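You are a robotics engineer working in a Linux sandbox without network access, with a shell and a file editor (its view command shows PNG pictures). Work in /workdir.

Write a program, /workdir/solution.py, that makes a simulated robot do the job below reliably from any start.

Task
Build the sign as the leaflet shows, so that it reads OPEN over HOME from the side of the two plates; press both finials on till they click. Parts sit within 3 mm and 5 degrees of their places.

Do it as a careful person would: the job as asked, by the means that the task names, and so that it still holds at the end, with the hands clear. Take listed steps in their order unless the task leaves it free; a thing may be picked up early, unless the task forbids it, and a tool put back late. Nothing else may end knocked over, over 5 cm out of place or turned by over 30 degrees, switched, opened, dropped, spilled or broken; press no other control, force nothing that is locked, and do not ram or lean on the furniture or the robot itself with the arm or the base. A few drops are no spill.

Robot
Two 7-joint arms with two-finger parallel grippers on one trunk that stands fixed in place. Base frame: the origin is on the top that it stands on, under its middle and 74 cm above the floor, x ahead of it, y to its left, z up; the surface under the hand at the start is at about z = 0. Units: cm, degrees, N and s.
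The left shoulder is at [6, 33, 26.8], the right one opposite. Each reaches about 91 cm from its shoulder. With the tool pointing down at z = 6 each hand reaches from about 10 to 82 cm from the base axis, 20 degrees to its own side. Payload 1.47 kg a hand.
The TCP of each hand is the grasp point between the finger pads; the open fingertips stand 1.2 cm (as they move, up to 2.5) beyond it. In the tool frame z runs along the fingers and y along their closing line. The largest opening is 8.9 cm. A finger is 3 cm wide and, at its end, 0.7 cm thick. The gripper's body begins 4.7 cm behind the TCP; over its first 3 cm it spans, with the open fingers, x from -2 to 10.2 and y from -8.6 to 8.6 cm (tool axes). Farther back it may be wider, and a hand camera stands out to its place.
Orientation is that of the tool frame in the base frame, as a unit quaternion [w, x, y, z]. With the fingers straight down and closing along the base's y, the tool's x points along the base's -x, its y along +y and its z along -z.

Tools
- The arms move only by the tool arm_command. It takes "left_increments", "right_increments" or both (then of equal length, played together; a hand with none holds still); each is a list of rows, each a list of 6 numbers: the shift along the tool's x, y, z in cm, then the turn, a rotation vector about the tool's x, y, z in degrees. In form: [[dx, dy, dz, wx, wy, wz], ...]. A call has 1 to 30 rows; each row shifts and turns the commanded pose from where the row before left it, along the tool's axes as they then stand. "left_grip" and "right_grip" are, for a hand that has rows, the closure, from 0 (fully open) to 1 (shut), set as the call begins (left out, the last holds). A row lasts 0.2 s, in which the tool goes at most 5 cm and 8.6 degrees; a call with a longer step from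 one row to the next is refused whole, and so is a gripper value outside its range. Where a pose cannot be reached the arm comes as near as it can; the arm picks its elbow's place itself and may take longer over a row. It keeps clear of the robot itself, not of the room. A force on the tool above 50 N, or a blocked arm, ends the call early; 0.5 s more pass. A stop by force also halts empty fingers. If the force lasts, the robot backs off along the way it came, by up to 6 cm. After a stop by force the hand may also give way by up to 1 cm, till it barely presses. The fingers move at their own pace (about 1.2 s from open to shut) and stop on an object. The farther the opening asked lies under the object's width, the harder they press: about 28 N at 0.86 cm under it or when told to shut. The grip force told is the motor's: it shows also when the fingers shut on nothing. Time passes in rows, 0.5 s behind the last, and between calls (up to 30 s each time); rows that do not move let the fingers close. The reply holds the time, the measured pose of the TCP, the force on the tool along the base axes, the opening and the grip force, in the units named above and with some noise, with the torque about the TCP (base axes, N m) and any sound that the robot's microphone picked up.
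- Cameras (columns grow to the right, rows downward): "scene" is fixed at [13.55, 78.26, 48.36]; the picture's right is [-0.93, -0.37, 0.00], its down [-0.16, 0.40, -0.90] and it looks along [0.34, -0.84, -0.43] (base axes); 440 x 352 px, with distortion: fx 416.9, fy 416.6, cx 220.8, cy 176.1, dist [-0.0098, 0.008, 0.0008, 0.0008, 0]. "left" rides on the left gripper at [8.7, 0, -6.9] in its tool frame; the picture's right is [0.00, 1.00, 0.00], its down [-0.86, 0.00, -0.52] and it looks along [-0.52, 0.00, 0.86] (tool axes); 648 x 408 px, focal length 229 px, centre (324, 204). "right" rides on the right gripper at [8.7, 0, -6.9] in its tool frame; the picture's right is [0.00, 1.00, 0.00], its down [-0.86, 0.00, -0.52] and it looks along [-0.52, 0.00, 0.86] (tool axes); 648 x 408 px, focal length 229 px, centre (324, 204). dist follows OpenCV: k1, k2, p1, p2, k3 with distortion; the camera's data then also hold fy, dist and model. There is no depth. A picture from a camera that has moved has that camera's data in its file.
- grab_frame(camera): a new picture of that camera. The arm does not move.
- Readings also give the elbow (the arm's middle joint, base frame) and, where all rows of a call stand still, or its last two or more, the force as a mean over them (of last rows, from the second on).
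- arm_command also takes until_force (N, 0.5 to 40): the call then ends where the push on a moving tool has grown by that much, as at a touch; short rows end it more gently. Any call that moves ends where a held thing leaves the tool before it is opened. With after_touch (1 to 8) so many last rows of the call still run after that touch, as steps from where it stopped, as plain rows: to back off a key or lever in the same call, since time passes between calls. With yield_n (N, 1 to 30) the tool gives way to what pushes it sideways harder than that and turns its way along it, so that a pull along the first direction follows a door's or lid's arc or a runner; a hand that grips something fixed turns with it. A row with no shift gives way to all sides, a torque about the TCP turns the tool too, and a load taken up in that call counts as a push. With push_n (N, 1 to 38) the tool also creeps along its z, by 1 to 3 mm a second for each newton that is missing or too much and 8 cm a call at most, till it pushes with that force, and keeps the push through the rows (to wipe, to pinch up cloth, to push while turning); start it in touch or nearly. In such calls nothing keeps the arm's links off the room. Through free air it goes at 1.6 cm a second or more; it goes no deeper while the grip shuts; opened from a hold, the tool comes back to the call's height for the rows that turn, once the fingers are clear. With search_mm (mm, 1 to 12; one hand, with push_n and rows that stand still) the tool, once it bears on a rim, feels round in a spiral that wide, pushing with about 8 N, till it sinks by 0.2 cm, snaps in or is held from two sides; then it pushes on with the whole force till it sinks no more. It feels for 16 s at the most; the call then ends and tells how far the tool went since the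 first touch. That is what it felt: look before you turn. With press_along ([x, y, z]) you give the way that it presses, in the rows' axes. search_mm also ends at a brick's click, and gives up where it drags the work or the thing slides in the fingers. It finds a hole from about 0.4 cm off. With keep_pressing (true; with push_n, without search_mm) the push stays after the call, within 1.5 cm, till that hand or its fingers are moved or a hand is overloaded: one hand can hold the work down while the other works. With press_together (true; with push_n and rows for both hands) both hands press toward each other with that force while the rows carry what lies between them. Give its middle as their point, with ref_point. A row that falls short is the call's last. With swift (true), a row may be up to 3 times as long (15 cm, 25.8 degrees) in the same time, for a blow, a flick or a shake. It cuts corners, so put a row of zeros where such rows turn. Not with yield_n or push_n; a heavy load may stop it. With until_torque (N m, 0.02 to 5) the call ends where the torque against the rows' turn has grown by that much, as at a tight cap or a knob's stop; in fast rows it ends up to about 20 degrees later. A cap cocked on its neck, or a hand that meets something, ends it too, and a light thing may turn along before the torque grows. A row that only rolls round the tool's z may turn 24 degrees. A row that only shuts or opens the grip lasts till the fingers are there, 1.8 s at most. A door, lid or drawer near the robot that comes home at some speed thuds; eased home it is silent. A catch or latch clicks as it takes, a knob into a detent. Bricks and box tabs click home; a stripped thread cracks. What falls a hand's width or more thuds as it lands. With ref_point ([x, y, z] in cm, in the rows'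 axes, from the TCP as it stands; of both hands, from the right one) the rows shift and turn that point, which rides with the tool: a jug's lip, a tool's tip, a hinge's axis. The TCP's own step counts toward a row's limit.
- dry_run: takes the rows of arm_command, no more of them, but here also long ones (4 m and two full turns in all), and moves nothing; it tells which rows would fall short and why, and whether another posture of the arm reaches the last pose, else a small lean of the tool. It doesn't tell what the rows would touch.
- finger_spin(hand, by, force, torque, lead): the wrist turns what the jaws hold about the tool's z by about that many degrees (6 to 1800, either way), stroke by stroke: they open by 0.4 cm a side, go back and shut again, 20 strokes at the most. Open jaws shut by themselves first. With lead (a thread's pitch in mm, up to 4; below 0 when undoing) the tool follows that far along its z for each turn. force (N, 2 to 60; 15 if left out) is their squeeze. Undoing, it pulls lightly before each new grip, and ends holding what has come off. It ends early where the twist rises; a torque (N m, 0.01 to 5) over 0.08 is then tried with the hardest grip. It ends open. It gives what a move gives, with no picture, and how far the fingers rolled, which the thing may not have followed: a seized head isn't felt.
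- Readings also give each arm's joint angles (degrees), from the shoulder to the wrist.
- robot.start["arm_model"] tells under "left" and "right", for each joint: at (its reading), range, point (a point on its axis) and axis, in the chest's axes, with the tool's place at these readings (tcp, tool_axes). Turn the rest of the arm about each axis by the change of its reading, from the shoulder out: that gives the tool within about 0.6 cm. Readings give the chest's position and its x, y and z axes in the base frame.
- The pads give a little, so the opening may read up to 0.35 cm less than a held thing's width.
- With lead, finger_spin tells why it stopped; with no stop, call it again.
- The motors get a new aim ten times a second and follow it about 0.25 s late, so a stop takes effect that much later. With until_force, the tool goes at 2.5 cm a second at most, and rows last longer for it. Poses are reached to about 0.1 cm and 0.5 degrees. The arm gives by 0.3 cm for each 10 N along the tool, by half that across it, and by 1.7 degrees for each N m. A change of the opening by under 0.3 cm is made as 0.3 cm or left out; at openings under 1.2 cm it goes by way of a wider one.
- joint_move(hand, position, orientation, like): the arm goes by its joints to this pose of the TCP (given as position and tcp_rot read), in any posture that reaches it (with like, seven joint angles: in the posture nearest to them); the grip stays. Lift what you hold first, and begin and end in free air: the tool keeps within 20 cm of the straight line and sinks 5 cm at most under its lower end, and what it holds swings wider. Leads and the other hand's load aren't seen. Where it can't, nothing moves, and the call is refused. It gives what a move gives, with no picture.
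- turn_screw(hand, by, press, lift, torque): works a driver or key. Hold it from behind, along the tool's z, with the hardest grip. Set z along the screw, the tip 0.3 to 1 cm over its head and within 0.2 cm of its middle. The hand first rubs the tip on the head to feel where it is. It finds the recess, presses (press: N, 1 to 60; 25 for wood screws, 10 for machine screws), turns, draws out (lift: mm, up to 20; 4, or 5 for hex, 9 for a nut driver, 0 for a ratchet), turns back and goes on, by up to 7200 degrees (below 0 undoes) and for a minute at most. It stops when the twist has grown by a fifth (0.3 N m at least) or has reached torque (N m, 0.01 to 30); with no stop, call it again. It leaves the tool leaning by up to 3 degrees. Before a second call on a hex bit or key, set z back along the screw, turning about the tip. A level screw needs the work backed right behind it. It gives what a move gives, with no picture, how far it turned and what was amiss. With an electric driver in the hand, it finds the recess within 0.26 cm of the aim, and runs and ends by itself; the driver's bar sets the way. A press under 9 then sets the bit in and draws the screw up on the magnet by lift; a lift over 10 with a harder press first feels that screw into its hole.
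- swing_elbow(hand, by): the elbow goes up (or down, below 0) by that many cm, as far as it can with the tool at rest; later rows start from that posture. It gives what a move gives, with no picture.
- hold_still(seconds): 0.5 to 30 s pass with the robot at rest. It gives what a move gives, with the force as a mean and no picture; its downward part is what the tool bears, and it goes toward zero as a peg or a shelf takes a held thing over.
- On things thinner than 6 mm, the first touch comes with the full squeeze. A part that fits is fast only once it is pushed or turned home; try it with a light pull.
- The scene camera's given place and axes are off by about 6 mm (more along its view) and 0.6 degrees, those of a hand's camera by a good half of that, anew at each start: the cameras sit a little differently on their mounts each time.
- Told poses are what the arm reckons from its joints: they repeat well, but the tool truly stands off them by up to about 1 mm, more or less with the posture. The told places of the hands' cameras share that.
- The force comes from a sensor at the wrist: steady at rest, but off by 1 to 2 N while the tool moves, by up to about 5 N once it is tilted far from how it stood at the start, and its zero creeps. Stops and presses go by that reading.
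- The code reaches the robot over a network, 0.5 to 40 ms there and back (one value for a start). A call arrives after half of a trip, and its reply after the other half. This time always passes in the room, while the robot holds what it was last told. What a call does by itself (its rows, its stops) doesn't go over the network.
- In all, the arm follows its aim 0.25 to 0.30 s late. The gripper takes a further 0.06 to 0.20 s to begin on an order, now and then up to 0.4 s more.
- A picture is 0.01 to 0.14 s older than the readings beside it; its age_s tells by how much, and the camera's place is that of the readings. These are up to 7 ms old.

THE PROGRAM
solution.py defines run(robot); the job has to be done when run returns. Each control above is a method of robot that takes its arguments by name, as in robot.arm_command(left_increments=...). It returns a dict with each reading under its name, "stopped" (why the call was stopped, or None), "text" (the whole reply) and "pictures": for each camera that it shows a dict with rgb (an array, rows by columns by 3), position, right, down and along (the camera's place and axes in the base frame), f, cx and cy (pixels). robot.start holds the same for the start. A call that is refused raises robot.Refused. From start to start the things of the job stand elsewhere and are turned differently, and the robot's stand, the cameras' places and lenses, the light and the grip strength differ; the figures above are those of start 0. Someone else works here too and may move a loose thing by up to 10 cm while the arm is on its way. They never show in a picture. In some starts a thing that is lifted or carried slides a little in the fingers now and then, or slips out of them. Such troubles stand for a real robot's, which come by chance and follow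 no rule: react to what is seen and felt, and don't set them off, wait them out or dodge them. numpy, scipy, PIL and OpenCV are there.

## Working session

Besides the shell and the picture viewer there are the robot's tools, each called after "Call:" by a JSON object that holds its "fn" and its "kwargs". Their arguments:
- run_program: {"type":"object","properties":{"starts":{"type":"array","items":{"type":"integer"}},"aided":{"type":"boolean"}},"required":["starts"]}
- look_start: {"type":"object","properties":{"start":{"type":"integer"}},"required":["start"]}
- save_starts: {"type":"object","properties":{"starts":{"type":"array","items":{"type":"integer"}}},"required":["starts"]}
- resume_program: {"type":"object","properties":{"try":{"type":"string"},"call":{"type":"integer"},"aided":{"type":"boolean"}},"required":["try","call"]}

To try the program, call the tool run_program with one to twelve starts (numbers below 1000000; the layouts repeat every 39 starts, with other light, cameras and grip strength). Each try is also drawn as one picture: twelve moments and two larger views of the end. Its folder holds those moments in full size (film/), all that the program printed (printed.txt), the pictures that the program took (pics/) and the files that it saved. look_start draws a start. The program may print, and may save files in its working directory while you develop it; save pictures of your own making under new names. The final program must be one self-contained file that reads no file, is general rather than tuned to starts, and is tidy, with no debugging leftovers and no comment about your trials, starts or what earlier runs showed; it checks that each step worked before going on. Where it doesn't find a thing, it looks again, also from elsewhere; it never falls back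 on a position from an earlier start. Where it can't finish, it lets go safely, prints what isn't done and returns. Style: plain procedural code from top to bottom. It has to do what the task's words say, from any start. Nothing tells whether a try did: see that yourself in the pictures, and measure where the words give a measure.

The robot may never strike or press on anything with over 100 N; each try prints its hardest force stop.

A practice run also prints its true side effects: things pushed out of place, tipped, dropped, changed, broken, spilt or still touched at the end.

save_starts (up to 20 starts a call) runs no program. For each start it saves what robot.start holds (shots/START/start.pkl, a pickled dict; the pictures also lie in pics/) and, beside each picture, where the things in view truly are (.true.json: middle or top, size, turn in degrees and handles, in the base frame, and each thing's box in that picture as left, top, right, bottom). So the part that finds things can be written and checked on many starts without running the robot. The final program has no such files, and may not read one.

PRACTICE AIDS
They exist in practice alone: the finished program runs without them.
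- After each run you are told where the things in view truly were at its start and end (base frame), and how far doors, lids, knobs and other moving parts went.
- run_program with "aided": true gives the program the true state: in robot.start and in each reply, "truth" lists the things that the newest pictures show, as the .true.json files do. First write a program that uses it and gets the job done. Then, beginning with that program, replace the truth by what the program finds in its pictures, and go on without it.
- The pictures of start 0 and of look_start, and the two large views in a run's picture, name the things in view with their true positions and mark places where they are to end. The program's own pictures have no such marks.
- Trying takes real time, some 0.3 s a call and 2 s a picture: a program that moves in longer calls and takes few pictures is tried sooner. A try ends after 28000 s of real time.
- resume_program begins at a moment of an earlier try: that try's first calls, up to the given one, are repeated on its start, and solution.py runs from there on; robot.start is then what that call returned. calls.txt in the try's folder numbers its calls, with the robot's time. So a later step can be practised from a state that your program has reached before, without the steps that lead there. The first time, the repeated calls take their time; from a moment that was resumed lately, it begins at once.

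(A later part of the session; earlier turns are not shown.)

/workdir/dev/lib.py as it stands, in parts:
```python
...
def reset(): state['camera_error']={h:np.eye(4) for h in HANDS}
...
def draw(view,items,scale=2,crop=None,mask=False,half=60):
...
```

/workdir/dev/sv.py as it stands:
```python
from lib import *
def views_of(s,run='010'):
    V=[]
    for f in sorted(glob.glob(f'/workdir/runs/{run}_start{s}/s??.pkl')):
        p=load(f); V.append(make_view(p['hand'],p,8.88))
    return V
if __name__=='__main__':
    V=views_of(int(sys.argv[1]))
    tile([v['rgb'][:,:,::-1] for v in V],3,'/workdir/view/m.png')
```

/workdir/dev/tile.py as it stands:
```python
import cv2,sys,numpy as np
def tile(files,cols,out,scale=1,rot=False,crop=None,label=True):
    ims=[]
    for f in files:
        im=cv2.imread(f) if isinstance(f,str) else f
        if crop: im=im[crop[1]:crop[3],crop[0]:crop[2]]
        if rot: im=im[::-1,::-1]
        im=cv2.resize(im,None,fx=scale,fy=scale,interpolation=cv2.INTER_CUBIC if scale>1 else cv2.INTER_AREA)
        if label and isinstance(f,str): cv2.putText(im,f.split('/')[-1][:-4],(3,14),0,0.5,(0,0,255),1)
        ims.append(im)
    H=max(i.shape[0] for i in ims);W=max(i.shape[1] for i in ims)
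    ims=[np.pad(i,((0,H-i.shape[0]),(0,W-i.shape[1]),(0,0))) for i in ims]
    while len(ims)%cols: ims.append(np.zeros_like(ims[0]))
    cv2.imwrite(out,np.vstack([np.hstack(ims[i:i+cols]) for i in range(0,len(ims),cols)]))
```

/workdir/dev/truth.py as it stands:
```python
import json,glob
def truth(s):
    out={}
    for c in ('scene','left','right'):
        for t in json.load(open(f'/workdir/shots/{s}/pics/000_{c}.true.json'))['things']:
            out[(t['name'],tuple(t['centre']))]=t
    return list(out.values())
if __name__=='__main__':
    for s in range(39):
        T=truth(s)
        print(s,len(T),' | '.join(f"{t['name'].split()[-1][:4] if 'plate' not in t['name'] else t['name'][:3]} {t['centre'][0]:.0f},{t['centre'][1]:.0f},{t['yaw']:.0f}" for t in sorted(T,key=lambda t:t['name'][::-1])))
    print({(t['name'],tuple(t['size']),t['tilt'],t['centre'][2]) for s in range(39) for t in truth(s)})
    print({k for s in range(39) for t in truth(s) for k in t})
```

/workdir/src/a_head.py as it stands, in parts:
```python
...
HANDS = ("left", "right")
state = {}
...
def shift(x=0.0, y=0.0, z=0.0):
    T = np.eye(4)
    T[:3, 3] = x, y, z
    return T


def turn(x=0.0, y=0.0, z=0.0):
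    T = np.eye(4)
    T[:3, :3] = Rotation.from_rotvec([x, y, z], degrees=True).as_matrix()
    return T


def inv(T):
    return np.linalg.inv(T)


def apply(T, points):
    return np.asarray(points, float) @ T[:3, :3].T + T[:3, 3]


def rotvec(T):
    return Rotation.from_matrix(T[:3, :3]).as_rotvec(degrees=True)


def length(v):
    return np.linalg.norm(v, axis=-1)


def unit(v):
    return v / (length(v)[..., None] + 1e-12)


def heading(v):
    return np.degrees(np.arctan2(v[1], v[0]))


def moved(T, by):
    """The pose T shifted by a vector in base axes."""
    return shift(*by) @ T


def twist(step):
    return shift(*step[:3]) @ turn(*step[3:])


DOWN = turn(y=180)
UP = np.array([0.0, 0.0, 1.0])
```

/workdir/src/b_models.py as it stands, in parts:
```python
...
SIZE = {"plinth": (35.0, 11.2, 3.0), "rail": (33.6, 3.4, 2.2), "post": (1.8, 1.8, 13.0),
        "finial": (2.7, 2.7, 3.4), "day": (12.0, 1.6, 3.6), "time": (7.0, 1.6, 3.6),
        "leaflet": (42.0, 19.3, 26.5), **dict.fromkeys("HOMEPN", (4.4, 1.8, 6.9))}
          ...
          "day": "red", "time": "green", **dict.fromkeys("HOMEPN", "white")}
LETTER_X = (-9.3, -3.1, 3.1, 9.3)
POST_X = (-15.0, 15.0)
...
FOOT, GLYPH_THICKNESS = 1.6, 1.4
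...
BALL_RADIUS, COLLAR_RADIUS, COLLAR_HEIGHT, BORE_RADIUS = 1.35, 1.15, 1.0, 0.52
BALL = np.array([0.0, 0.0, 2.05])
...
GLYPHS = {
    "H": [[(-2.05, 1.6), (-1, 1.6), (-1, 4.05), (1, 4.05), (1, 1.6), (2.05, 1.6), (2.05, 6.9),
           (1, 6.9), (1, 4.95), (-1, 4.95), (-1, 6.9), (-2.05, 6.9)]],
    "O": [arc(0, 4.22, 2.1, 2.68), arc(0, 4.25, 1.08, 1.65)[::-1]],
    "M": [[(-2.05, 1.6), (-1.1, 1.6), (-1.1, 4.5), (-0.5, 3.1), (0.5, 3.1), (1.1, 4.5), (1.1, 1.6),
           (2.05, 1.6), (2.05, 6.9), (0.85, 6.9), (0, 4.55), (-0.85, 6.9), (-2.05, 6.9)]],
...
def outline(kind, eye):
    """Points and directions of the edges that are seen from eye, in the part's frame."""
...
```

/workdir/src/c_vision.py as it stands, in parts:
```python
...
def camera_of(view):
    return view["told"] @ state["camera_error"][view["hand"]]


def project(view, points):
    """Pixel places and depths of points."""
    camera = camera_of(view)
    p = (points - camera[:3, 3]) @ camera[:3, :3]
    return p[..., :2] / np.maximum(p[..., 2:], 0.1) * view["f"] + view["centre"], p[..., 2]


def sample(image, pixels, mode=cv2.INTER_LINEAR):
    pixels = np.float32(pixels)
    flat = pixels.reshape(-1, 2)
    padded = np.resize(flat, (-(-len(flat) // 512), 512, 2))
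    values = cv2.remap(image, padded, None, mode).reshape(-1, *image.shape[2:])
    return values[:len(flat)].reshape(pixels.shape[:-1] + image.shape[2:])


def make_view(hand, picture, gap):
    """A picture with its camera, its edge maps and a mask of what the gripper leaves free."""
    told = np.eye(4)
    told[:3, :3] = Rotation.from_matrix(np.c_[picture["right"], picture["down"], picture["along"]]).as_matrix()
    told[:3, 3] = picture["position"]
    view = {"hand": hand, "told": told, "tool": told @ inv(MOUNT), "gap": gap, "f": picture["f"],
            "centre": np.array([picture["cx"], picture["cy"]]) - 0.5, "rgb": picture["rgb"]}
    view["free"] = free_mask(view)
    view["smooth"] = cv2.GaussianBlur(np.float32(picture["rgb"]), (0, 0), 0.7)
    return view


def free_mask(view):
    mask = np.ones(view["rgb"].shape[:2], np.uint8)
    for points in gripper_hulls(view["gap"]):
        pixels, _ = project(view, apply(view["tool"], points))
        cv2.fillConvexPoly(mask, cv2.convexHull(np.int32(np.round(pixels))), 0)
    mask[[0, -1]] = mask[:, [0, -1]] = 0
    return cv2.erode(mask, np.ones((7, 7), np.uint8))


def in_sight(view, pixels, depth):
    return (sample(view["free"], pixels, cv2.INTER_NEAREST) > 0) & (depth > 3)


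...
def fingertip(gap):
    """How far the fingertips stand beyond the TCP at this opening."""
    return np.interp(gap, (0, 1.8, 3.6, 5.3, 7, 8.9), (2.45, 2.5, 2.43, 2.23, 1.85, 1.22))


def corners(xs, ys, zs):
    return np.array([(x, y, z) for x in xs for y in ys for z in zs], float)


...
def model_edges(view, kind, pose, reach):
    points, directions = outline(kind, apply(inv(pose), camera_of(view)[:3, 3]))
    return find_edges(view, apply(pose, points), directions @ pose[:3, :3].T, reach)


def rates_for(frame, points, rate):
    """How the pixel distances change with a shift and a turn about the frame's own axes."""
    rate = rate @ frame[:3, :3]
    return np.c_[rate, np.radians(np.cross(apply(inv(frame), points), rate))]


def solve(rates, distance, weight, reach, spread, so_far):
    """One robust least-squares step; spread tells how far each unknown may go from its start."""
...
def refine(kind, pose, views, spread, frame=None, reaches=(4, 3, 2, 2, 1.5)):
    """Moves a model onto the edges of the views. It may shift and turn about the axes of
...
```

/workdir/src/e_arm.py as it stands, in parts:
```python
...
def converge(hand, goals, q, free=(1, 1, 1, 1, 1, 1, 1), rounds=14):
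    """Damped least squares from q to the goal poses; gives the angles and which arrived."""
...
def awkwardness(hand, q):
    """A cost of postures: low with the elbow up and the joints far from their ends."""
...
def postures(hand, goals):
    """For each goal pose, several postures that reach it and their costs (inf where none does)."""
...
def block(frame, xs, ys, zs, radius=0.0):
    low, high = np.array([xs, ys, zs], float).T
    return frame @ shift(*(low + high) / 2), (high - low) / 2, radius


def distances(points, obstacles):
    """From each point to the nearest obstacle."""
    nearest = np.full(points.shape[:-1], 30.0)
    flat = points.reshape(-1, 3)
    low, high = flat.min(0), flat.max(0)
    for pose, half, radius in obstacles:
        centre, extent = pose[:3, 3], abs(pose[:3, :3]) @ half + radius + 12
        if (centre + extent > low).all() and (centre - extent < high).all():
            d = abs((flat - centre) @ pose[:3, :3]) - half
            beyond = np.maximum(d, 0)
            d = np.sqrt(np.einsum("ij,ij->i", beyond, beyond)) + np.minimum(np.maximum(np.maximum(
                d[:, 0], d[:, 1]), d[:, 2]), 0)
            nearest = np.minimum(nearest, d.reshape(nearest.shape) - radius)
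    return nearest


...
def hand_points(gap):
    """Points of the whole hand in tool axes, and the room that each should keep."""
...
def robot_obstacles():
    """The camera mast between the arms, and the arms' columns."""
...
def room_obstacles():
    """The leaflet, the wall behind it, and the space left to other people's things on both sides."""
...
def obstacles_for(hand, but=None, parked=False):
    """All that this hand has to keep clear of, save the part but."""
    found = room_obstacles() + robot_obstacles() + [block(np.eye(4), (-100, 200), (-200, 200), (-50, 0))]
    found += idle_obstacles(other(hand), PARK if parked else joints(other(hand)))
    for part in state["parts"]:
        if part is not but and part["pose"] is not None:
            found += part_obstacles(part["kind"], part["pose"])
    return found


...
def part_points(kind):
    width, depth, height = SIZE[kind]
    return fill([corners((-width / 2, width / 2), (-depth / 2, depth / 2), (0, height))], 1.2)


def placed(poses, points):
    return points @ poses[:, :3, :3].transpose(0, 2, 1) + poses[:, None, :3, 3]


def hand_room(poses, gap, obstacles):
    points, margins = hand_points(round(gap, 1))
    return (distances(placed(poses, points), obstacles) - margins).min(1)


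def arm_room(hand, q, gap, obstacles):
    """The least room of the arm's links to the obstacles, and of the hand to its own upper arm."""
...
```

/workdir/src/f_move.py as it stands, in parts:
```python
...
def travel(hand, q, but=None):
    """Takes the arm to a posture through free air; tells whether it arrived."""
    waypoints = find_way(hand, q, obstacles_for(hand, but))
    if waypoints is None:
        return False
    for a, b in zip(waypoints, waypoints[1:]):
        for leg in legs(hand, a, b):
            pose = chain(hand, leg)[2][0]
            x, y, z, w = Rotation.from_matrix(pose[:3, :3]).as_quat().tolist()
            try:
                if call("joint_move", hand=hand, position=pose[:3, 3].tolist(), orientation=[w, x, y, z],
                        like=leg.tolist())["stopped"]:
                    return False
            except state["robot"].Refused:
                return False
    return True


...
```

View /workdir/view/m.png

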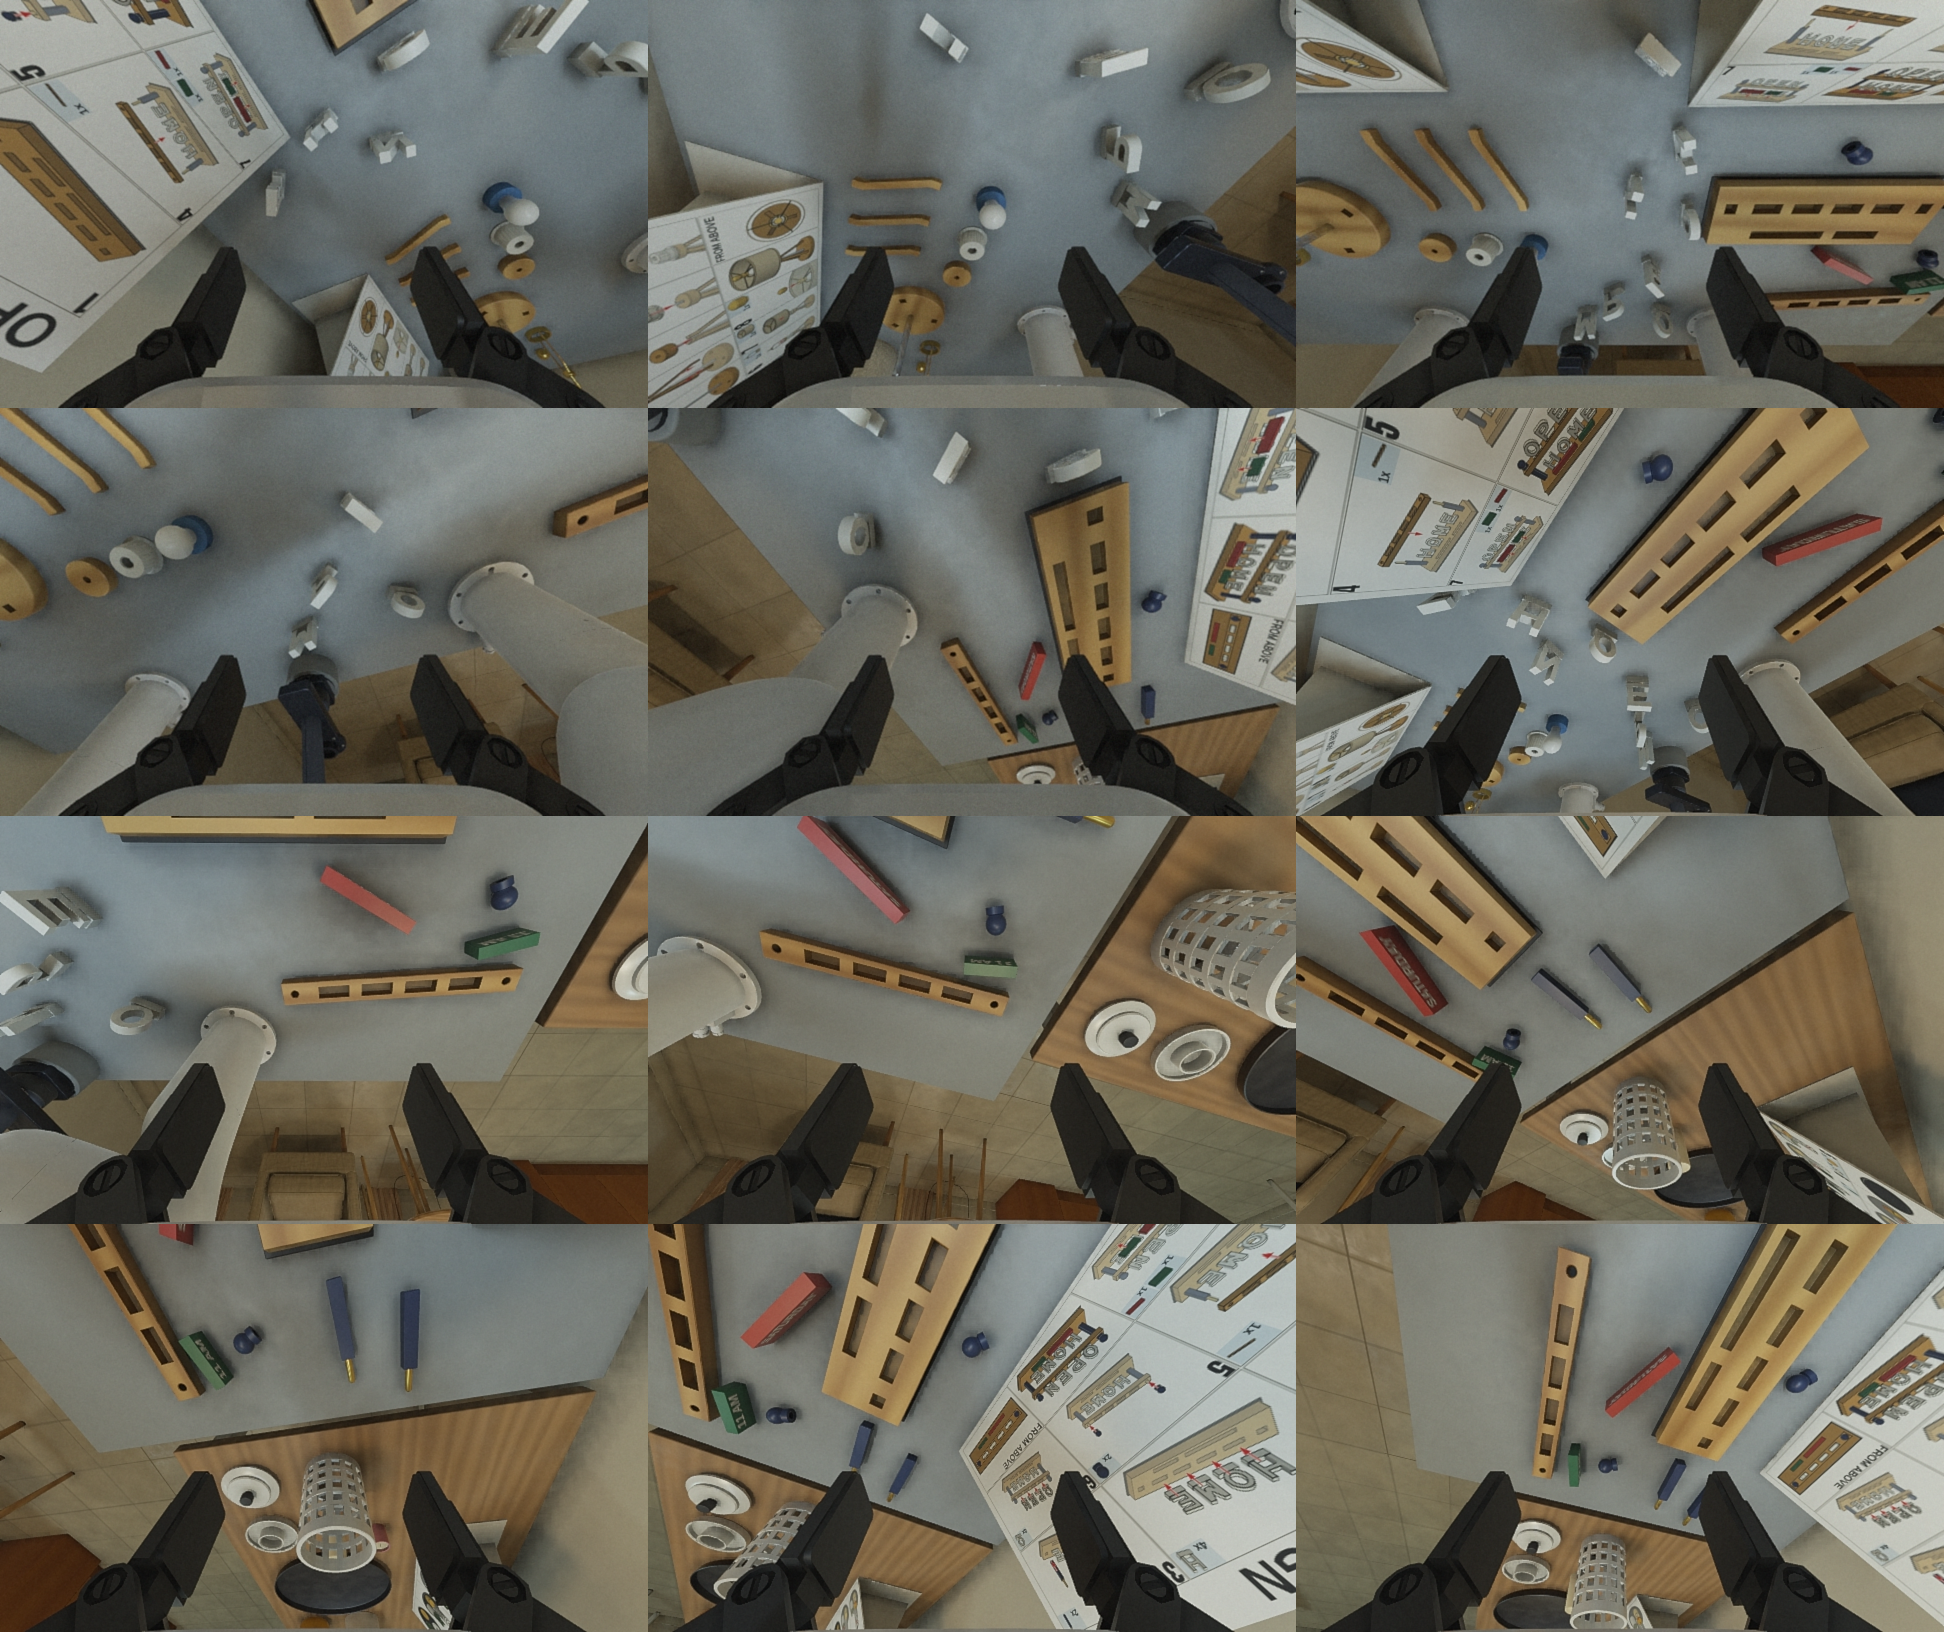

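```bash
cd /workdir; cat > src/g_plan.py <<'E'

# ---------------------------------------------------------------- planning

SYMMETRY = {"post": 4, "finial": 12, **dict.fromkeys(("H", "O", "M", "rail", "day", "time"), 2)}
SLOT_DEPTH, POST_DEPTH = 1.4, 1.5
JAW_PLAY, RELEASE_PLAY = 1.4, 0.6


def holds(kind):
    """Ways to hold a part: closing axis, spot, width, how far the fingers reach down it, cost."""
    if kind in GLYPHS:
        return [(1, (0, 0, 5), GLYPH_THICKNESS, 3.2, 0), (0, (0, 0, 5), 4.1, 3.6, 4)]
    if kind == "post":
        return [(1, (0, 0, z), 1.8, 2.5, abs(z - 6) / 5) for z in (4.5, 6, 7.8)]
    if kind == "finial":
        return [(1, BALL, 2 * BALL_RADIUS, 2.5, 0)]
    if kind == "rail":
        return [(1, (x, 0, 1.1), 3.4, 1.8, abs(x) / 4) for x in (0, -6.2, 6.2)]
    side = SIZE[kind][0] / 2 - 2
    return [(1, (x, 0, 2), 1.6, 1.1, abs(x) / 3) for x in (0, -side, side)]


def grips_for(kind, pose):
    """Tool poses that grip a part where it rests, with their widths and costs."""
    found = []
    top = apply(pose, part_points(kind))[:, 2].max()
    for axis, spot, width, depth, cost in holds(kind):
        if abs(pose[2, axis]) > 0.3:
            continue
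        low = max(0.25, top - depth)
        level = shift(*apply(pose, spot)[:2], low) @ turn(z=heading(pose[:3, axis]) - 90)
        for lean in (0, 15, -15, 30, -30, 45, -45, 60, -60):
            side = np.sign(lean or 1) * 1.55
            corner = level @ shift(x=side * (1 - abs(lean) / 45)) @ turn(y=lean) @ shift(x=-side, z=fingertip(width))
            found += [(corner @ DOWN @ turn(z=flip), width, cost + (lean / 35) ** 2) for flip in (0, 180)]
    return [np.array(column) for column in zip(*found)]


def approaches(hand, poses, outs, gaps, obstacles, loads=None):
    """For tool poses and the shifts that lead away from them: the postures at the outer ends
    and their costs. loads holds the points of what is carried along the way."""
    shifts = np.tile(np.eye(4), (len(poses), 1, 1))
    room = np.full(len(poses), 30.0)
    for share in (0, 0.1, 0.3, 0.6, 1):
        shifts[:, :3, 3] = share * outs
        for gap in np.unique(gaps):
            chosen = (gaps == gap) & (room > 0.1)
            if chosen.any():
                room[chosen] = np.minimum(room[chosen], hand_room((shifts @ poses)[chosen], gap, obstacles))
        if loads is not None:
            room = np.minimum(room, distances(loads + share * outs[:, None], obstacles).min(1) + 0.3)
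    points, margins = hand_points(2.0)
    room = np.minimum(room, placed(poses, points[margins > 0.4])[..., 2].min(1) - 1)
    best, costs, clear = np.zeros((len(poses), 7)), np.full(len(poses), np.inf), np.flatnonzero(room > 0.1)
    if len(clear):
        q, cost = postures(hand, poses[clear])
        index, seed = np.nonzero(np.isfinite(cost))
        if len(index):
            q, cost, index = q[index, seed], cost[index, seed], clear[index]
            outer, arrived = converge(hand, (shifts @ poses)[index], q)
            arm = np.minimum(*(arm_room(hand, each, 3.0, obstacles + [TABLE]) for each in (q, outer)))
            cost = np.maximum(cost, awkwardness(hand, outer)) + np.where(arrived & (arm > 1), 0, np.inf)
            cost += np.clip(1 - arm / 4, 0, 1) * 2 + np.clip(1 - room[index], 0, 1) * 4
            for i in np.argsort(-cost):
                best[index[i]], costs[index[i]] = outer[i], cost[i]
    return best, costs


def pick_options(hand, part):
    """All grips of a part that this hand can take."""
    kind, pose = part["kind"], part["pose"]
    poses, widths, costs = (np.concatenate([column] * 2) for column in grips_for(kind, pose))
    outs = np.tile(UP * 8, (len(poses), 1))
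    outs[len(poses) // 2:] = -poses[len(poses) // 2:, :3, 2] * 8 + UP
    costs[len(poses) // 2:] += 0.3
    load = np.tile(apply(pose, part_points(kind)), (len(poses), 1, 1))
    q, cost = approaches(hand, poses, outs, widths + JAW_PLAY, obstacles_for(hand, part, parked=True), load)
    options = [{"hand": hand, "grip": inv(pose) @ poses[i], "width": widths[i], "out": outs[i], "posture": q[i],
                "cost": costs[i] + cost[i]} for i in np.flatnonzero(np.isfinite(cost))]
    return sorted(options, key=lambda option: option["cost"])


def put_options(hand, part, grips, widths, goals, rise):
    """For each grip the best of the goal poses: its index, the posture above it and a cost."""
    poses = (goals[None] @ grips[:, None]).reshape(-1, 4, 4)
    q, cost = approaches(hand, poses, np.tile(UP * rise, (len(poses), 1)),
                         np.repeat(widths, len(goals)) + RELEASE_PLAY, obstacles_for(hand, part, parked=True))
    cost = (cost + (np.degrees(np.arccos(np.clip(-poses[:, 2, 2], -1, 1))) / 50) ** 2).reshape(len(grips), -1)
    best = np.arange(len(grips)), cost.argmin(1)
    return best[1], q.reshape(len(grips), -1, 7)[best], cost[best]


def turned_alike(kind, pose):
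    count = SYMMETRY.get(kind, 1)
    return np.array([pose @ turn(z=360 * i / count) for i in range(count)])


def plan_carry(part, goals, rise):
    """The best hand and grip to take a part to one of the goal poses, or None."""
    best = None
    for hand in HANDS:
        options = pick_options(hand, part)[:24]
        if options:
            _, _, costs = put_options(hand, part, np.array([option["grip"] for option in options]),
                                      np.array([option["width"] for option in options]), goals, rise)
            for option, cost in zip(options, costs):
                option["cost"] += cost
                if np.isfinite(cost) and (best is None or option["cost"] < best["cost"]):
                    best = option
    return best
E
python - <<'E'
import re
s=open('/workdir/src/e_arm.py').read()
s=s.replace('''    found = room_obstacles() + robot_obstacles() + [block(np.eye(4), (-100, 200), (-200, 200), (-50, 0))]
''','''    found = room_obstacles() + robot_obstacles()
''')
s=s.replace('''def distances(points, obstacles):''','''TABLE = block(np.eye(4), (-100, 200), (-200, 200), (-50, 0))


def distances(points, obstacles):''')
s=s.replace('save the part but."""','save the table and the part but."""')
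open('/workdir/src/e_arm.py','w').write(s)
s=open('/workdir/src/f_move.py').read()
s=s.replace('obstacles_for(hand, but))','obstacles_for(hand, but) + [TABLE])')
open('/workdir/src/f_move.py','w').write(s)
E
cat > dev/lay.py <<'E'
from lib import *
from truth import truth
for s in range(39):
    T=truth(s); print(s,len([t for t in T if 'letter' in t['name'] and 'rail' not in t['name']]),[ (t['centre'],t['yaw']) for t in T if 'sign leaflet' in t['name']], len([t for t in T if any(k in t['name'] for k in('plate','post','finial','rail','plinth'))]))
print(json.load(open('/workdir/shots/0/pics/000_scene.true.json'))['things'][2])
E
cd dev; python lay.py
```

```text
0 8 [] 8
1 8 [] 8
2 8 [] 8
3 8 [] 8
4 8 [] 8
5 8 [] 8
6 8 [] 8
7 7 [([64.4, -10.9, 13.3], -88.0)] 8
8 8 [] 8
9 8 [] 8
10 8 [] 8
11 8 [] 8
12 8 [] 8
13 8 [] 8
14 8 [([64.3, -12.2, 13.3], -89.0)] 7
15 8 [] 8
16 7 [([64.1, -9.4, 13.3], -94.0)] 8
17 8 [] 8
18 8 [] 8
19 8 [([64.6, -20.1, 13.3], -89.0)] 7
20 8 [] 8
21 8 [] 8
22 8 [] 8
23 8 [] 8
24 8 [] 8
25 8 [] 8
26 8 [] 8
27 8 [] 7
28 8 [] 8
29 8 [([64.9, 2.0, 13.3], -90.0)] 7
30 8 [] 8
31 8 [] 8
32 8 [] 8
33 8 [] 8
34 8 [] 8
35 8 [] 8
36 8 [] 8
37 8 [] 8
38 8 [] 8
{'name': 'block letter', 'centre': [64.5, 31.0, 3.4], 'size': [4.4, 1.8, 6.9], 'yaw': -32.0, 'tilt': 0, 'foot_top_z': [0.0, 6.9], 'box': [51, 224, 74, 269]}
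```

```bash
cd /workdir/dev; cat > tp.py <<'E'
from lib import *
from truth import truth
from sv import views_of
def lying(c,yaw,back,tilt=90):
    return shift(*c)@turn(z=yaw)@turn(y=-tilt)@shift(z=-back)
def pose_of(t,letter=None):
    n=t['name'];c=t['centre'];flat=shift(c[0],c[1],0)@turn(z=t['yaw'])
    if n=='sign plinth': return 'plinth',flat
    if n=='letter rail': return 'rail',flat
    if n=='day plate': return 'day',flat
    if n=='time plate': return 'time',flat
    if n=='sign post': return 'post',lying(c,t['yaw'],6.5)
    if n=='ball finial': return 'finial',lying([c[0],c[1],1.32],t['yaw'],1.7,85)
    if n=='sign leaflet': return 'leaflet',flat@shift(y=-9.65)
    if n=='block letter': return letter,flat
def layout(s):
    s%=39
    lists=[json.load(open(f'/workdir/shots/{s}/pics/000_{c}.true.json'))['things'] for c in ('scene','left','right')]
    lists+=[load(f) for f in glob.glob(f'/workdir/runs/010_start{s}/truth*.pkl')]
    L=[[t for t in l if t['name']=='block letter'] for l in lists]
    best=max(L,key=len); seen={}
    for l in lists:
        for t in l: seen[(t['name'],tuple(t['centre']))]=t
    extra=[t for t in seen.values() if t['name']=='block letter' and t['centre'] not in [b['centre'] for b in best]]
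    out=[pose_of(t) for t in seen.values() if t['name']!='block letter' and pose_of(t)]
    letters=best+extra; names='HOMEOPEN'
    if s==7: letters=best[:2]+extra+best[2:] if False else letters
    return out+[pose_of(t,k) for t,k in zip(letters,names)],len(best)
if __name__=='__main__':
    print([(s,len(layout(s)[0]),layout(s)[1]) for s in range(39) if layout(s)[1]!=8 or len(layout(s)[0])!=16])
    import matplotlib
E
python tp.py; cat > col.py <<'E'
from tp import *
S=[0,3,5,7,19,20,21,22,23,24,29,30]
im=np.full((900,1800,3),255,np.uint8)
cols={'plinth':(0,140,255),'rail':(0,200,255),'post':(255,0,0),'finial':(255,150,0),'day':(0,0,255),'time':(0,160,0)}
for s in S:
    V=views_of(s); L,_=layout(s)
    for v in V:
        sm=v['smooth']; ref=np.median(sm[v['free']>0],0)
        c=np.log((sm+4)/(ref+4))
        for k,T in L+[('table',shift(np.random.uniform(10,50),np.random.uniform(-20,20),0)) for _ in range(5)]:
            if k=='leaflet': continue
            p={'plinth':(0,-1,3),'rail':(13,0,1.5),'post':(0,0,5),'finial':BALL,'day':(0,0,3),'time':(0,0,3),'table':(0,0,0)}.get(k,(0,0,1))
            px,d=project(v,apply(T,[p]))
            if not in_sight(v,px,d)[0] or d[0]>45: continue
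            r,g,b=sample(c,px)[0]
            col=cols.get(k,(128,128,128))
            cv2.circle(im,(int(450+300*(r-g)),int(450-300*(b-g))),2,col,-1)
            cv2.circle(im,(int(1350+300*(b-r)),int(450-200*g)),2,col,-1)
for o in(450,1350):
    cv2.line(im,(o,0),(o,900),(0,0,0));
    for t in np.arange(-1.5,1.6,.5): cv2.line(im,(int(o+300*t),445),(int(o+300*t),455),(0,0,0)); cv2.line(im,(o-5,int(450+(300 if o==450 else 200)*t)),(o+5,int(450+(300 if o==450 else 200)*t)),(0,0,0))
cv2.line(im,(0,450),(1800,450),(0,0,0))
cv2.imwrite('/workdir/view/m.png',cv2.resize(im,None,fx=.7,fy=.7,interpolation=cv2.INTER_AREA))
E
python col.py
```

```text
[(7, 17, 7), (16, 16, 7), (19, 17, 8), (27, 15, 8), (29, 17, 8)]Traceback (most recent call last):
  File "/workdir/dev/tp.py", line 31, in <module>
    import matplotlib
ModuleNotFoundError: No module named 'matplotlib'
```

View /workdir/view/m.png

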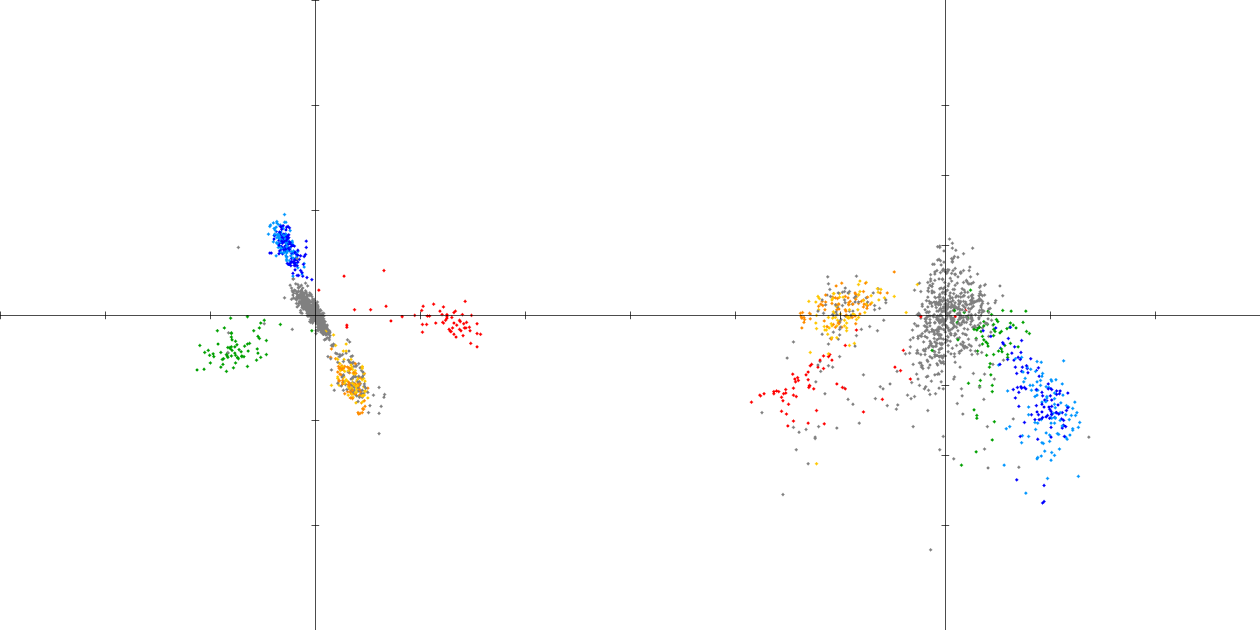

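```bash
cd /workdir; python - <<'E'
s=open('/workdir/src/c_vision.py').read()
old=s[s.index('    view["smooth"] = cv2'):s.index('def free_mask')]
s=s.replace(old,'''    view["smooth"] = cv2.GaussianBlur(np.float32(picture["rgb"]), (0, 0), 0.7)
    view["fine"] = grain_map(view["smooth"]) * view["free"][..., None]
    view["coarse"] = cv2.GaussianBlur(view["fine"], (0, 0), 1.5)
    return view


def grain_map(image):
    """Per pixel a vector as long as the edge there is clear, at twice the angle of its gradient."""
    light = cv2.blur(image.mean(2), (5, 5))[..., None] + 25
    gx, gy = (cv2.Sobel(image, -1, *order, scale=1 / 8) / light for order in ((1, 0), (0, 1)))
    double = np.dstack([(gx * gx - gy * gy).sum(2), (2 * gx * gy).sum(2)])
    return double / (length(double)[..., None] + 0.05 ** 2)


''')
open('/workdir/src/c_vision.py','w').write(s)
E
cat > src/d_find.py <<'E'

# ---------------------------------------------------------------- finding parts

CELL = 0.5
GROUND = np.stack(np.meshgrid(np.arange(-12, 80, CELL), np.arange(-100, 75, CELL), indexing="ij"), -1)
ON_TABLE = np.array([1.5, 1.5, 0, 0, 0, 6])


def colour_map(view, colour):
    """How much each pixel looks like a part of this colour. White parts show by their edges."""
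    tone = np.log(view["smooth"] + 4)
    red, green, blue = (tone - np.median(tone[::4, ::4], (0, 1))).transpose(2, 0, 1)
    redness, blueness = red - green, blue - green
    purple = redness + 0.5 * blueness
    if colour == "white":
        neutral = np.clip((0.25 - np.hypot(purple * 2, blueness)) * 12, 0, 1)
        return cv2.GaussianBlur(length(view["fine"]) * cv2.erode(neutral, np.ones((3, 3))), (0, 0), 2) * 2
    margin = {"red": purple - 0.2, "green": -purple - 0.17,
              "blue": np.minimum(blueness - 0.15 * green - 0.25, 0.2 - abs(purple)),
              "wood": np.minimum(-blueness - 0.16, 0.2 - abs(purple))}[colour]
    return np.clip(0.5 + margin * 10, 0, 1)


def votes(views, colour, height):
    """A plan of the table that tells where the views agree on a colour at this height."""
    cells = np.dstack([GROUND, np.full(GROUND.shape[:2], height)])
    total, weights = 0.0, 0.2 / 40 ** 2
    for view in views:
        pixels, depth = project(view, cells)
        weight = in_sight(view, pixels, depth) / length(cells - view["told"][:3, 3]) ** 2
        total, weights = total + weight * sample(colour_map(view, colour), pixels), weights + weight
    return np.float32(total / weights)


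def resting(kind, rotation):
    """The pose of a part that lies like this with its middle over the origin."""
    hull = corners(*((-side / 2, side / 2) for side in SIZE[kind][:2]), (0, SIZE[kind][2]))
    points = apply(rotation, hull)
    low = (apply(rotation, BALL)[2] - BALL_RADIUS) if kind == "finial" else points[:, 2].min()
    return shift(*-points.mean(0)[:2], -low) @ rotation


def usual_rest(kind):
    return resting(kind, turn(y={"post": 90, "finial": 85}.get(kind, 0)))


def likely_spots(plan, kind, rest, count):
    """Places and headings at which the part's footprint stands out in a plan of votes."""
    extent = np.ptp(apply(rest, part_points(kind)), axis=0)[:2]
    half = int(length(extent) / 2 / CELL) + 6
    x, y = np.mgrid[-half:half + 1, -half:half + 1] * CELL
    yaws = np.arange(0, 180, 3 if extent.max() > 20 else 10)
    fits = []
    for c, s in zip(np.cos(np.radians(yaws)), np.sin(np.radians(yaws))):
        beyond = np.maximum(abs(c * x + s * y) - extent[0] / 2, abs(c * y - s * x) - extent[1] / 2)
        core, ring = beyond < 0.1, (beyond > 1) & (beyond < 2.5)
        fits.append(cv2.filter2D(plan, -1, core / core.sum() - 0.8 * ring / ring.sum()))
    best, which, spots = np.max(fits, 0), np.argmax(fits, 0), []
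    while len(spots) < count and best.max() > 0.12:
        i = np.unravel_index(best.argmax(), best.shape)
        spots.append(shift(*GROUND[i]) @ turn(z=yaws[which[i]]))
        best[length(GROUND - GROUND[i]) < max(2.6, extent.max() / 3)] = 0
    return spots


def nearest_views(views, point, count):
    """The closest views that show a point."""
    showing = [view for view in views if in_sight(view, *project(view, point[None]))[0]]
    return sorted(showing, key=lambda view: length(view["told"][:3, 3] - point))[:count]


def agreement(view, kind, pose, layer, slides=np.zeros((1, 2))):
    """How many pixels of the model's outline lie on edges that run the same way, for each slide of
    the model over the table; and how many are in sight."""
    points, directions = outline(kind, apply(inv(pose), camera_of(view)[:3, 3]))
    points = apply(pose, points)
    pixels, depth = project(view, points)
    along = project(view, points + 0.4 * directions @ pose[:3, :3].T)[0] - pixels
    weight = length(along) * in_sight(view, pixels, depth)
    dx, dy = unit(along).T
    rates = np.stack([project(view, points + axis)[0] - project(view, points - axis)[0]
                      for axis in np.eye(3)[:2] / 2]).reshape(2, -1)
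    grain = sample(view[layer], pixels + (slides @ rates).reshape(len(slides), -1, 2))
    wanted = np.c_[dy * dy - dx * dx, -2 * dx * dy] * weight[:, None]
    return grain.reshape(len(slides), -1) @ wanted.ravel(), weight.sum()


def match(kind, pose, views):
    """The evidence for a part at this pose, and the share of its outline that is borne out."""
    found, sought = np.sum([np.hstack(agreement(view, kind, pose, "fine")) for view in views], 0)
    return found - 0.3 * sought, found / (sought + 20)


def search(kind, spot, rest, views, span=2.0):
    """The best pose of a part near a spot, after a coarse search over places and headings."""
    steps = np.arange(-span, span + 0.1, 0.4)
    slides = np.stack(np.meshgrid(steps, steps), -1).reshape(-1, 2)
    size = np.ptp(apply(rest, part_points(kind))[:, :2], axis=0).max()
    yaws = np.arange(0, 180, 12) if size < 8 else np.arange(-3, 4) * 55 / size
    if SYMMETRY.get(kind) != 2 or rest[2, 2] < 0.9:
        yaws = np.r_[yaws, yaws + 180]
    tried = []
    for yaw in yaws:
        pose = spot @ turn(z=yaw) @ rest
        found, sought = map(sum, zip(*(agreement(view, kind, pose, "coarse", slides) for view in views)))
        tried.append((found.max() - 0.15 * sought, yaw, moved(pose, (*slides[found.argmax()], 0))))
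    tried.sort(key=lambda entry: -entry[0])
    rivals = [entry for entry in tried if abs((entry[1] - tried[0][1] + 180) % 360 - 180) > 100]
    poses = [refine(kind, entry[2], views, ON_TABLE, middle_of(kind, entry[2])) for entry in tried[:1] + rivals[:1]]
    return sorted(({"kind": kind, "pose": pose, "match": match(kind, pose, views)} for pose in poses),
                  key=lambda find: -find["match"][0])


def middle_of(kind, pose):
    return shift(*apply(pose, (0, 0, SIZE[kind][2] / 2)))


def calibrate(views, parts, reaches=(8, 6, 4, 3, 2, 2, 1.5)):
    """Fits the cameras' places on their mounts together with the places of parts on the table."""
    spread = np.r_[np.tile((0.5, 0.5, 0.5, 1, 1, 1), 2), np.tile(ON_TABLE, len(parts))]
    total = np.zeros(len(spread))
    total[:12] = np.ravel([np.r_[E[:3, 3], rotvec(E)] for E in map(state["camera_error"].get, HANDS)])
    for reach in reaches:
        rows = []
        for view in views:
            for i, part in enumerate(parts):
                points, distance, rate, weight = model_edges(view, part["kind"], part["pose"], reach)
                rates = np.zeros((len(points), len(total) // 6, 6))
                rates[:, HANDS.index(view["hand"])] = -rates_for(camera_of(view), points, rate)
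                rates[:, 2 + i] = rates_for(shift(*part["pose"][:3, 3]), points, rate)
                rows.append((rates.reshape(len(points), len(total)), distance, weight))
        total[12:] = 0
        total += solve(*(np.concatenate(column) for column in zip(*rows)), reach, spread, total)
        state["camera_error"] = {hand: twist(step) for hand, step in zip(HANDS, total.reshape(-1, 6))}
        for part, step in zip(parts, total.reshape(-1, 6)[2:]):
            frame = shift(*part["pose"][:3, 3])
            part["pose"] = frame @ twist(step) @ inv(frame) @ part["pose"]
E
python - <<'E'
s=open('/workdir/src/g_plan.py').read()
line='SYMMETRY = {"post": 4, "finial": 12, **dict.fromkeys(("H", "O", "M", "rail", "day", "time"), 2)}\n'
s=s.replace(line,''); open('/workdir/src/g_plan.py','w').write(s)
s=open('/workdir/src/b_models.py').read()
s=s.replace('LETTER_X = (',line+'LETTER_X = ('); open('/workdir/src/b_models.py','w').write(s)
E
cd dev; sed -i '/import matplotlib/d' tp.py; cat > t1.py <<'E'
from tp import *
S=[0,3,5,7,19,20,21,22,23,24,29,30]
ims=[]
for s in S:
    reset(); st=load(f'/workdir/shots/{s}/start.pkl'); L,_=layout(s); t=time.time()
    V=[make_view(h,st['pictures'][h],8.88) for h in HANDS]
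    P=dict(L)['plinth']; plan=votes(V,'wood',3.0); rest=usual_rest('plinth')
    F=[f for sp in likely_spots(plan,'plinth',rest,3) for f in search('plinth',sp,rest,V)]
    F.sort(key=lambda f:-f['match'][0])
    print(s,[(np.round(f['match'],2).tolist(),(f['pose']-P)[:2,3].round(1).tolist(),round(heading((inv(P)@f['pose'])[:3,0]))) for f in F[:3]],round(time.time()-t,1))
    V=views_of(s); parts=[{'kind':k,'pose':T} for k,T in L if k in('plinth','rail')]
    calibrate(V,parts); print('   ',[np.r_[E[:3,3],rotvec(E)].round(2).tolist() for E in state['camera_error'].values()])
    pickle.dump(state['camera_error'],open(f'/workdir/runs/010_start{s}/cam.pkl','wb'))
    if s in(0,21,23): ims+=[np.uint8(np.clip(np.dstack([votes(V,c,1.3) for c in cs]),0,1)*255)[::-1,::-1] for cs in(('blue','green','red'),('white','white','wood'))]
tile(ims,2,'/workdir/view/m.png',2)
E
python t1.py
```

```text
0 [([1090.25, 0.89], [0.1, 0.0], 0), ([189.91, 0.4], [0.2, -12.3], 0), ([163.46, 0.39], [-0.1, 0.0], -180)] 2.0
    [[0.06, 0.28, -0.17, 0.44, -0.04, 0.01], [-0.19, 0.04, -0.32, 0.05, -0.13, 0.48]]
3 [([972.49, 0.72], [0.5, 0.0], 0), ([126.48, 0.36], [0.7, -12.2], 0), ([54.5, 0.32], [0.3, 12.5], 0)] 1.4
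    [[0.08, -0.24, -0.33, -0.15, -0.2, 0.25], [0.15, 0.05, -0.79, -0.08, 0.03, -0.2]]
5 [([613.42, 0.56], [0.3, 0.3], 0), ([-36.46, 0.26], [14.2, -41.3], -85), ([-165.05, 0.23], [1.1, 12.2], 0)] 1.4
    [[-0.01, 0.17, 0.0, 0.72, -0.44, -0.01], [-0.23, 0.25, -0.83, -0.37, -0.14, 0.16]]
7 [([1144.49, 0.83], [-0.3, 0.0], 1), ([154.3, 0.37], [-0.5, -12.4], 1), ([117.75, 0.35], [-0.3, 0.0], -180)] 1.5
    [[0.18, 0.2, -0.45, -0.1, -0.16, 0.16], [0.12, 0.03, -0.04, -0.11, -0.18, 0.3]]
19 [([453.46, 0.52], [0.3, 0.7], 0), ([-5.04, 0.29], [-0.4, -11.4], 0), ([-69.62, 0.26], [0.1, 0.7], 179)] 1.5
    [[-0.27, -0.1, -0.41, 0.18, -0.29, -0.64], [0.6, 0.36, 0.65, 0.77, -0.77, -0.5]]
20 [([640.05, 0.63], [0.8, -0.1], 0), ([9.2, 0.3], [1.2, -12.4], 2), ([-32.76, 0.28], [-0.3, 12.4], 1)] 1.3
    [[0.28, -0.11, 0.02, 0.3, -0.37, -0.25], [-0.08, -0.44, -0.01, 0.24, 0.43, 0.0]]
21 [([314.78, 0.62], [0.4, 0.7], 0), ([0.15, 0.29], [0.1, -0.7], 179), ([-55.35, 0.15], [16.0, -44.9], -87)] 1.3
    [[-0.36, 0.18, -0.6, 0.21, -0.06, 0.24], [0.82, -0.06, 0.12, -0.61, -0.49, 0.06]]
22 [([244.31, 0.56], [-0.2, -0.7], -1), ([20.23, 0.31], [-0.3, -0.4], 179), ([-49.8, 0.18], [16.4, -45.6], -90)] 1.5
    [[0.13, -0.17, -0.36, -0.64, 0.11, -0.11], [0.1, -0.06, -0.36, -0.12, 0.39, 0.5]]
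23 [([1252.07, 0.87], [-0.0, 0.1], 0), ([270.7, 0.44], [0.2, -12.3], 0), ([145.61, 0.36], [-0.2, 12.3], 0)] 1.3
    [[0.08, 0.1, -0.32, -0.12, -0.12, -0.25], [-0.22, 0.05, -0.59, -0.19, 0.08, -0.06]]
24 [([1127.11, 0.8], [0.1, -0.1], 0), ([171.48, 0.38], [0.3, -12.4], 0), ([66.96, 0.33], [-0.1, 12.2], 0)] 1.6
    [[0.25, -0.25, -0.23, -0.25, -0.27, -0.13], [0.12, -0.15, 0.25, 0.21, 0.07, -0.03]]
29 [([1095.36, 0.78], [-0.3, -0.4], 0), ([296.58, 0.44], [-0.5, -12.9], 0), ([169.15, 0.37], [-0.1, 12.0], 0)] 1.3
    [[0.23, 0.15, 0.28, -0.18, 0.23, 0.06], [0.18, 0.14, 0.68, -0.1, -0.08, -0.06]]
30 [([955.97, 0.76], [0.1, 0.2], -1), ([212.76, 0.42], [1.4, -12.1], -1), ([100.2, 0.34], [-1.3, 12.5], -1)] 1.3
    [[-0.11, -0.1, -0.18, 0.04, 0.01, -0.14], [0.15, -0.27, 0.02, -0.34, 0.23, 0.04]]
```

View /workdir/view/m.png

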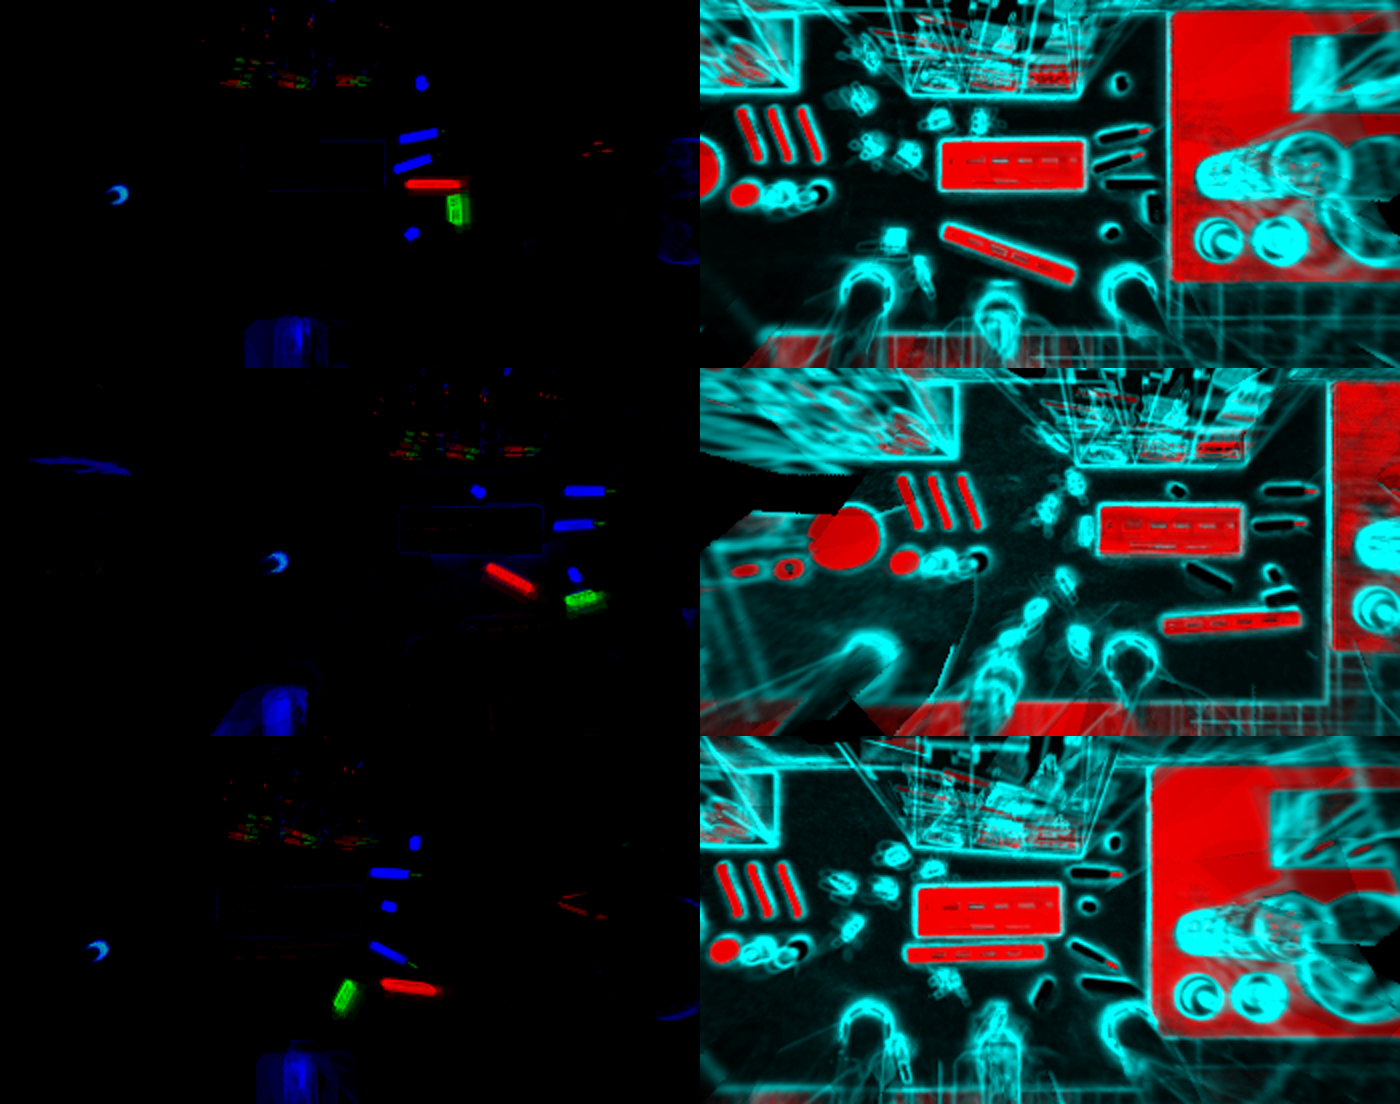

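```bash
cd /workdir/dev; cat > t2.py <<'E'
from tp import *
ims=[]
for s in (7,19,29):
    state['camera_error']=load(f'/workdir/runs/010_start{s}/cam.pkl')
    V=views_of(s); L,_=layout(s); T=dict(L)['leaflet']
    st=load(f'/workdir/shots/{s}/start.pkl'); V+=[make_view(h,st['pictures'][h],8.88) for h in HANDS]
    T2=refine('leaflet',T,V,np.array([2,2,1,5,0,5]),T,(12,8,6,4,3,2,2))
    D=inv(T)@T2; print(s,D[:3,3],rotvec(D),match('leaflet',T2,V))
    ims+=[draw(v,[('leaflet',T2)],1) for v in sorted(V,key=lambda v:-agreement(v,'leaflet',T2,'fine')[1])[:3]]
tile(ims,3,'/workdir/view/m.png',.9)
E
python t2.py
```

```text
7 [ 0.055 -0.104  0.459] [ 1.308  0.    -0.098] (np.float64(1531.4174118860715), np.float64(0.9169313255489718))
19 [-0.15  -0.104  0.435] [ 1.477 -0.     0.046] (np.float64(886.7297105037601), np.float64(0.6904893720892153))
29 [-0.002  0.027  0.588] [ 1.31 -0.   -0.16] (np.float64(1360.0915772590456), np.float64(0.8638117681944233))
```

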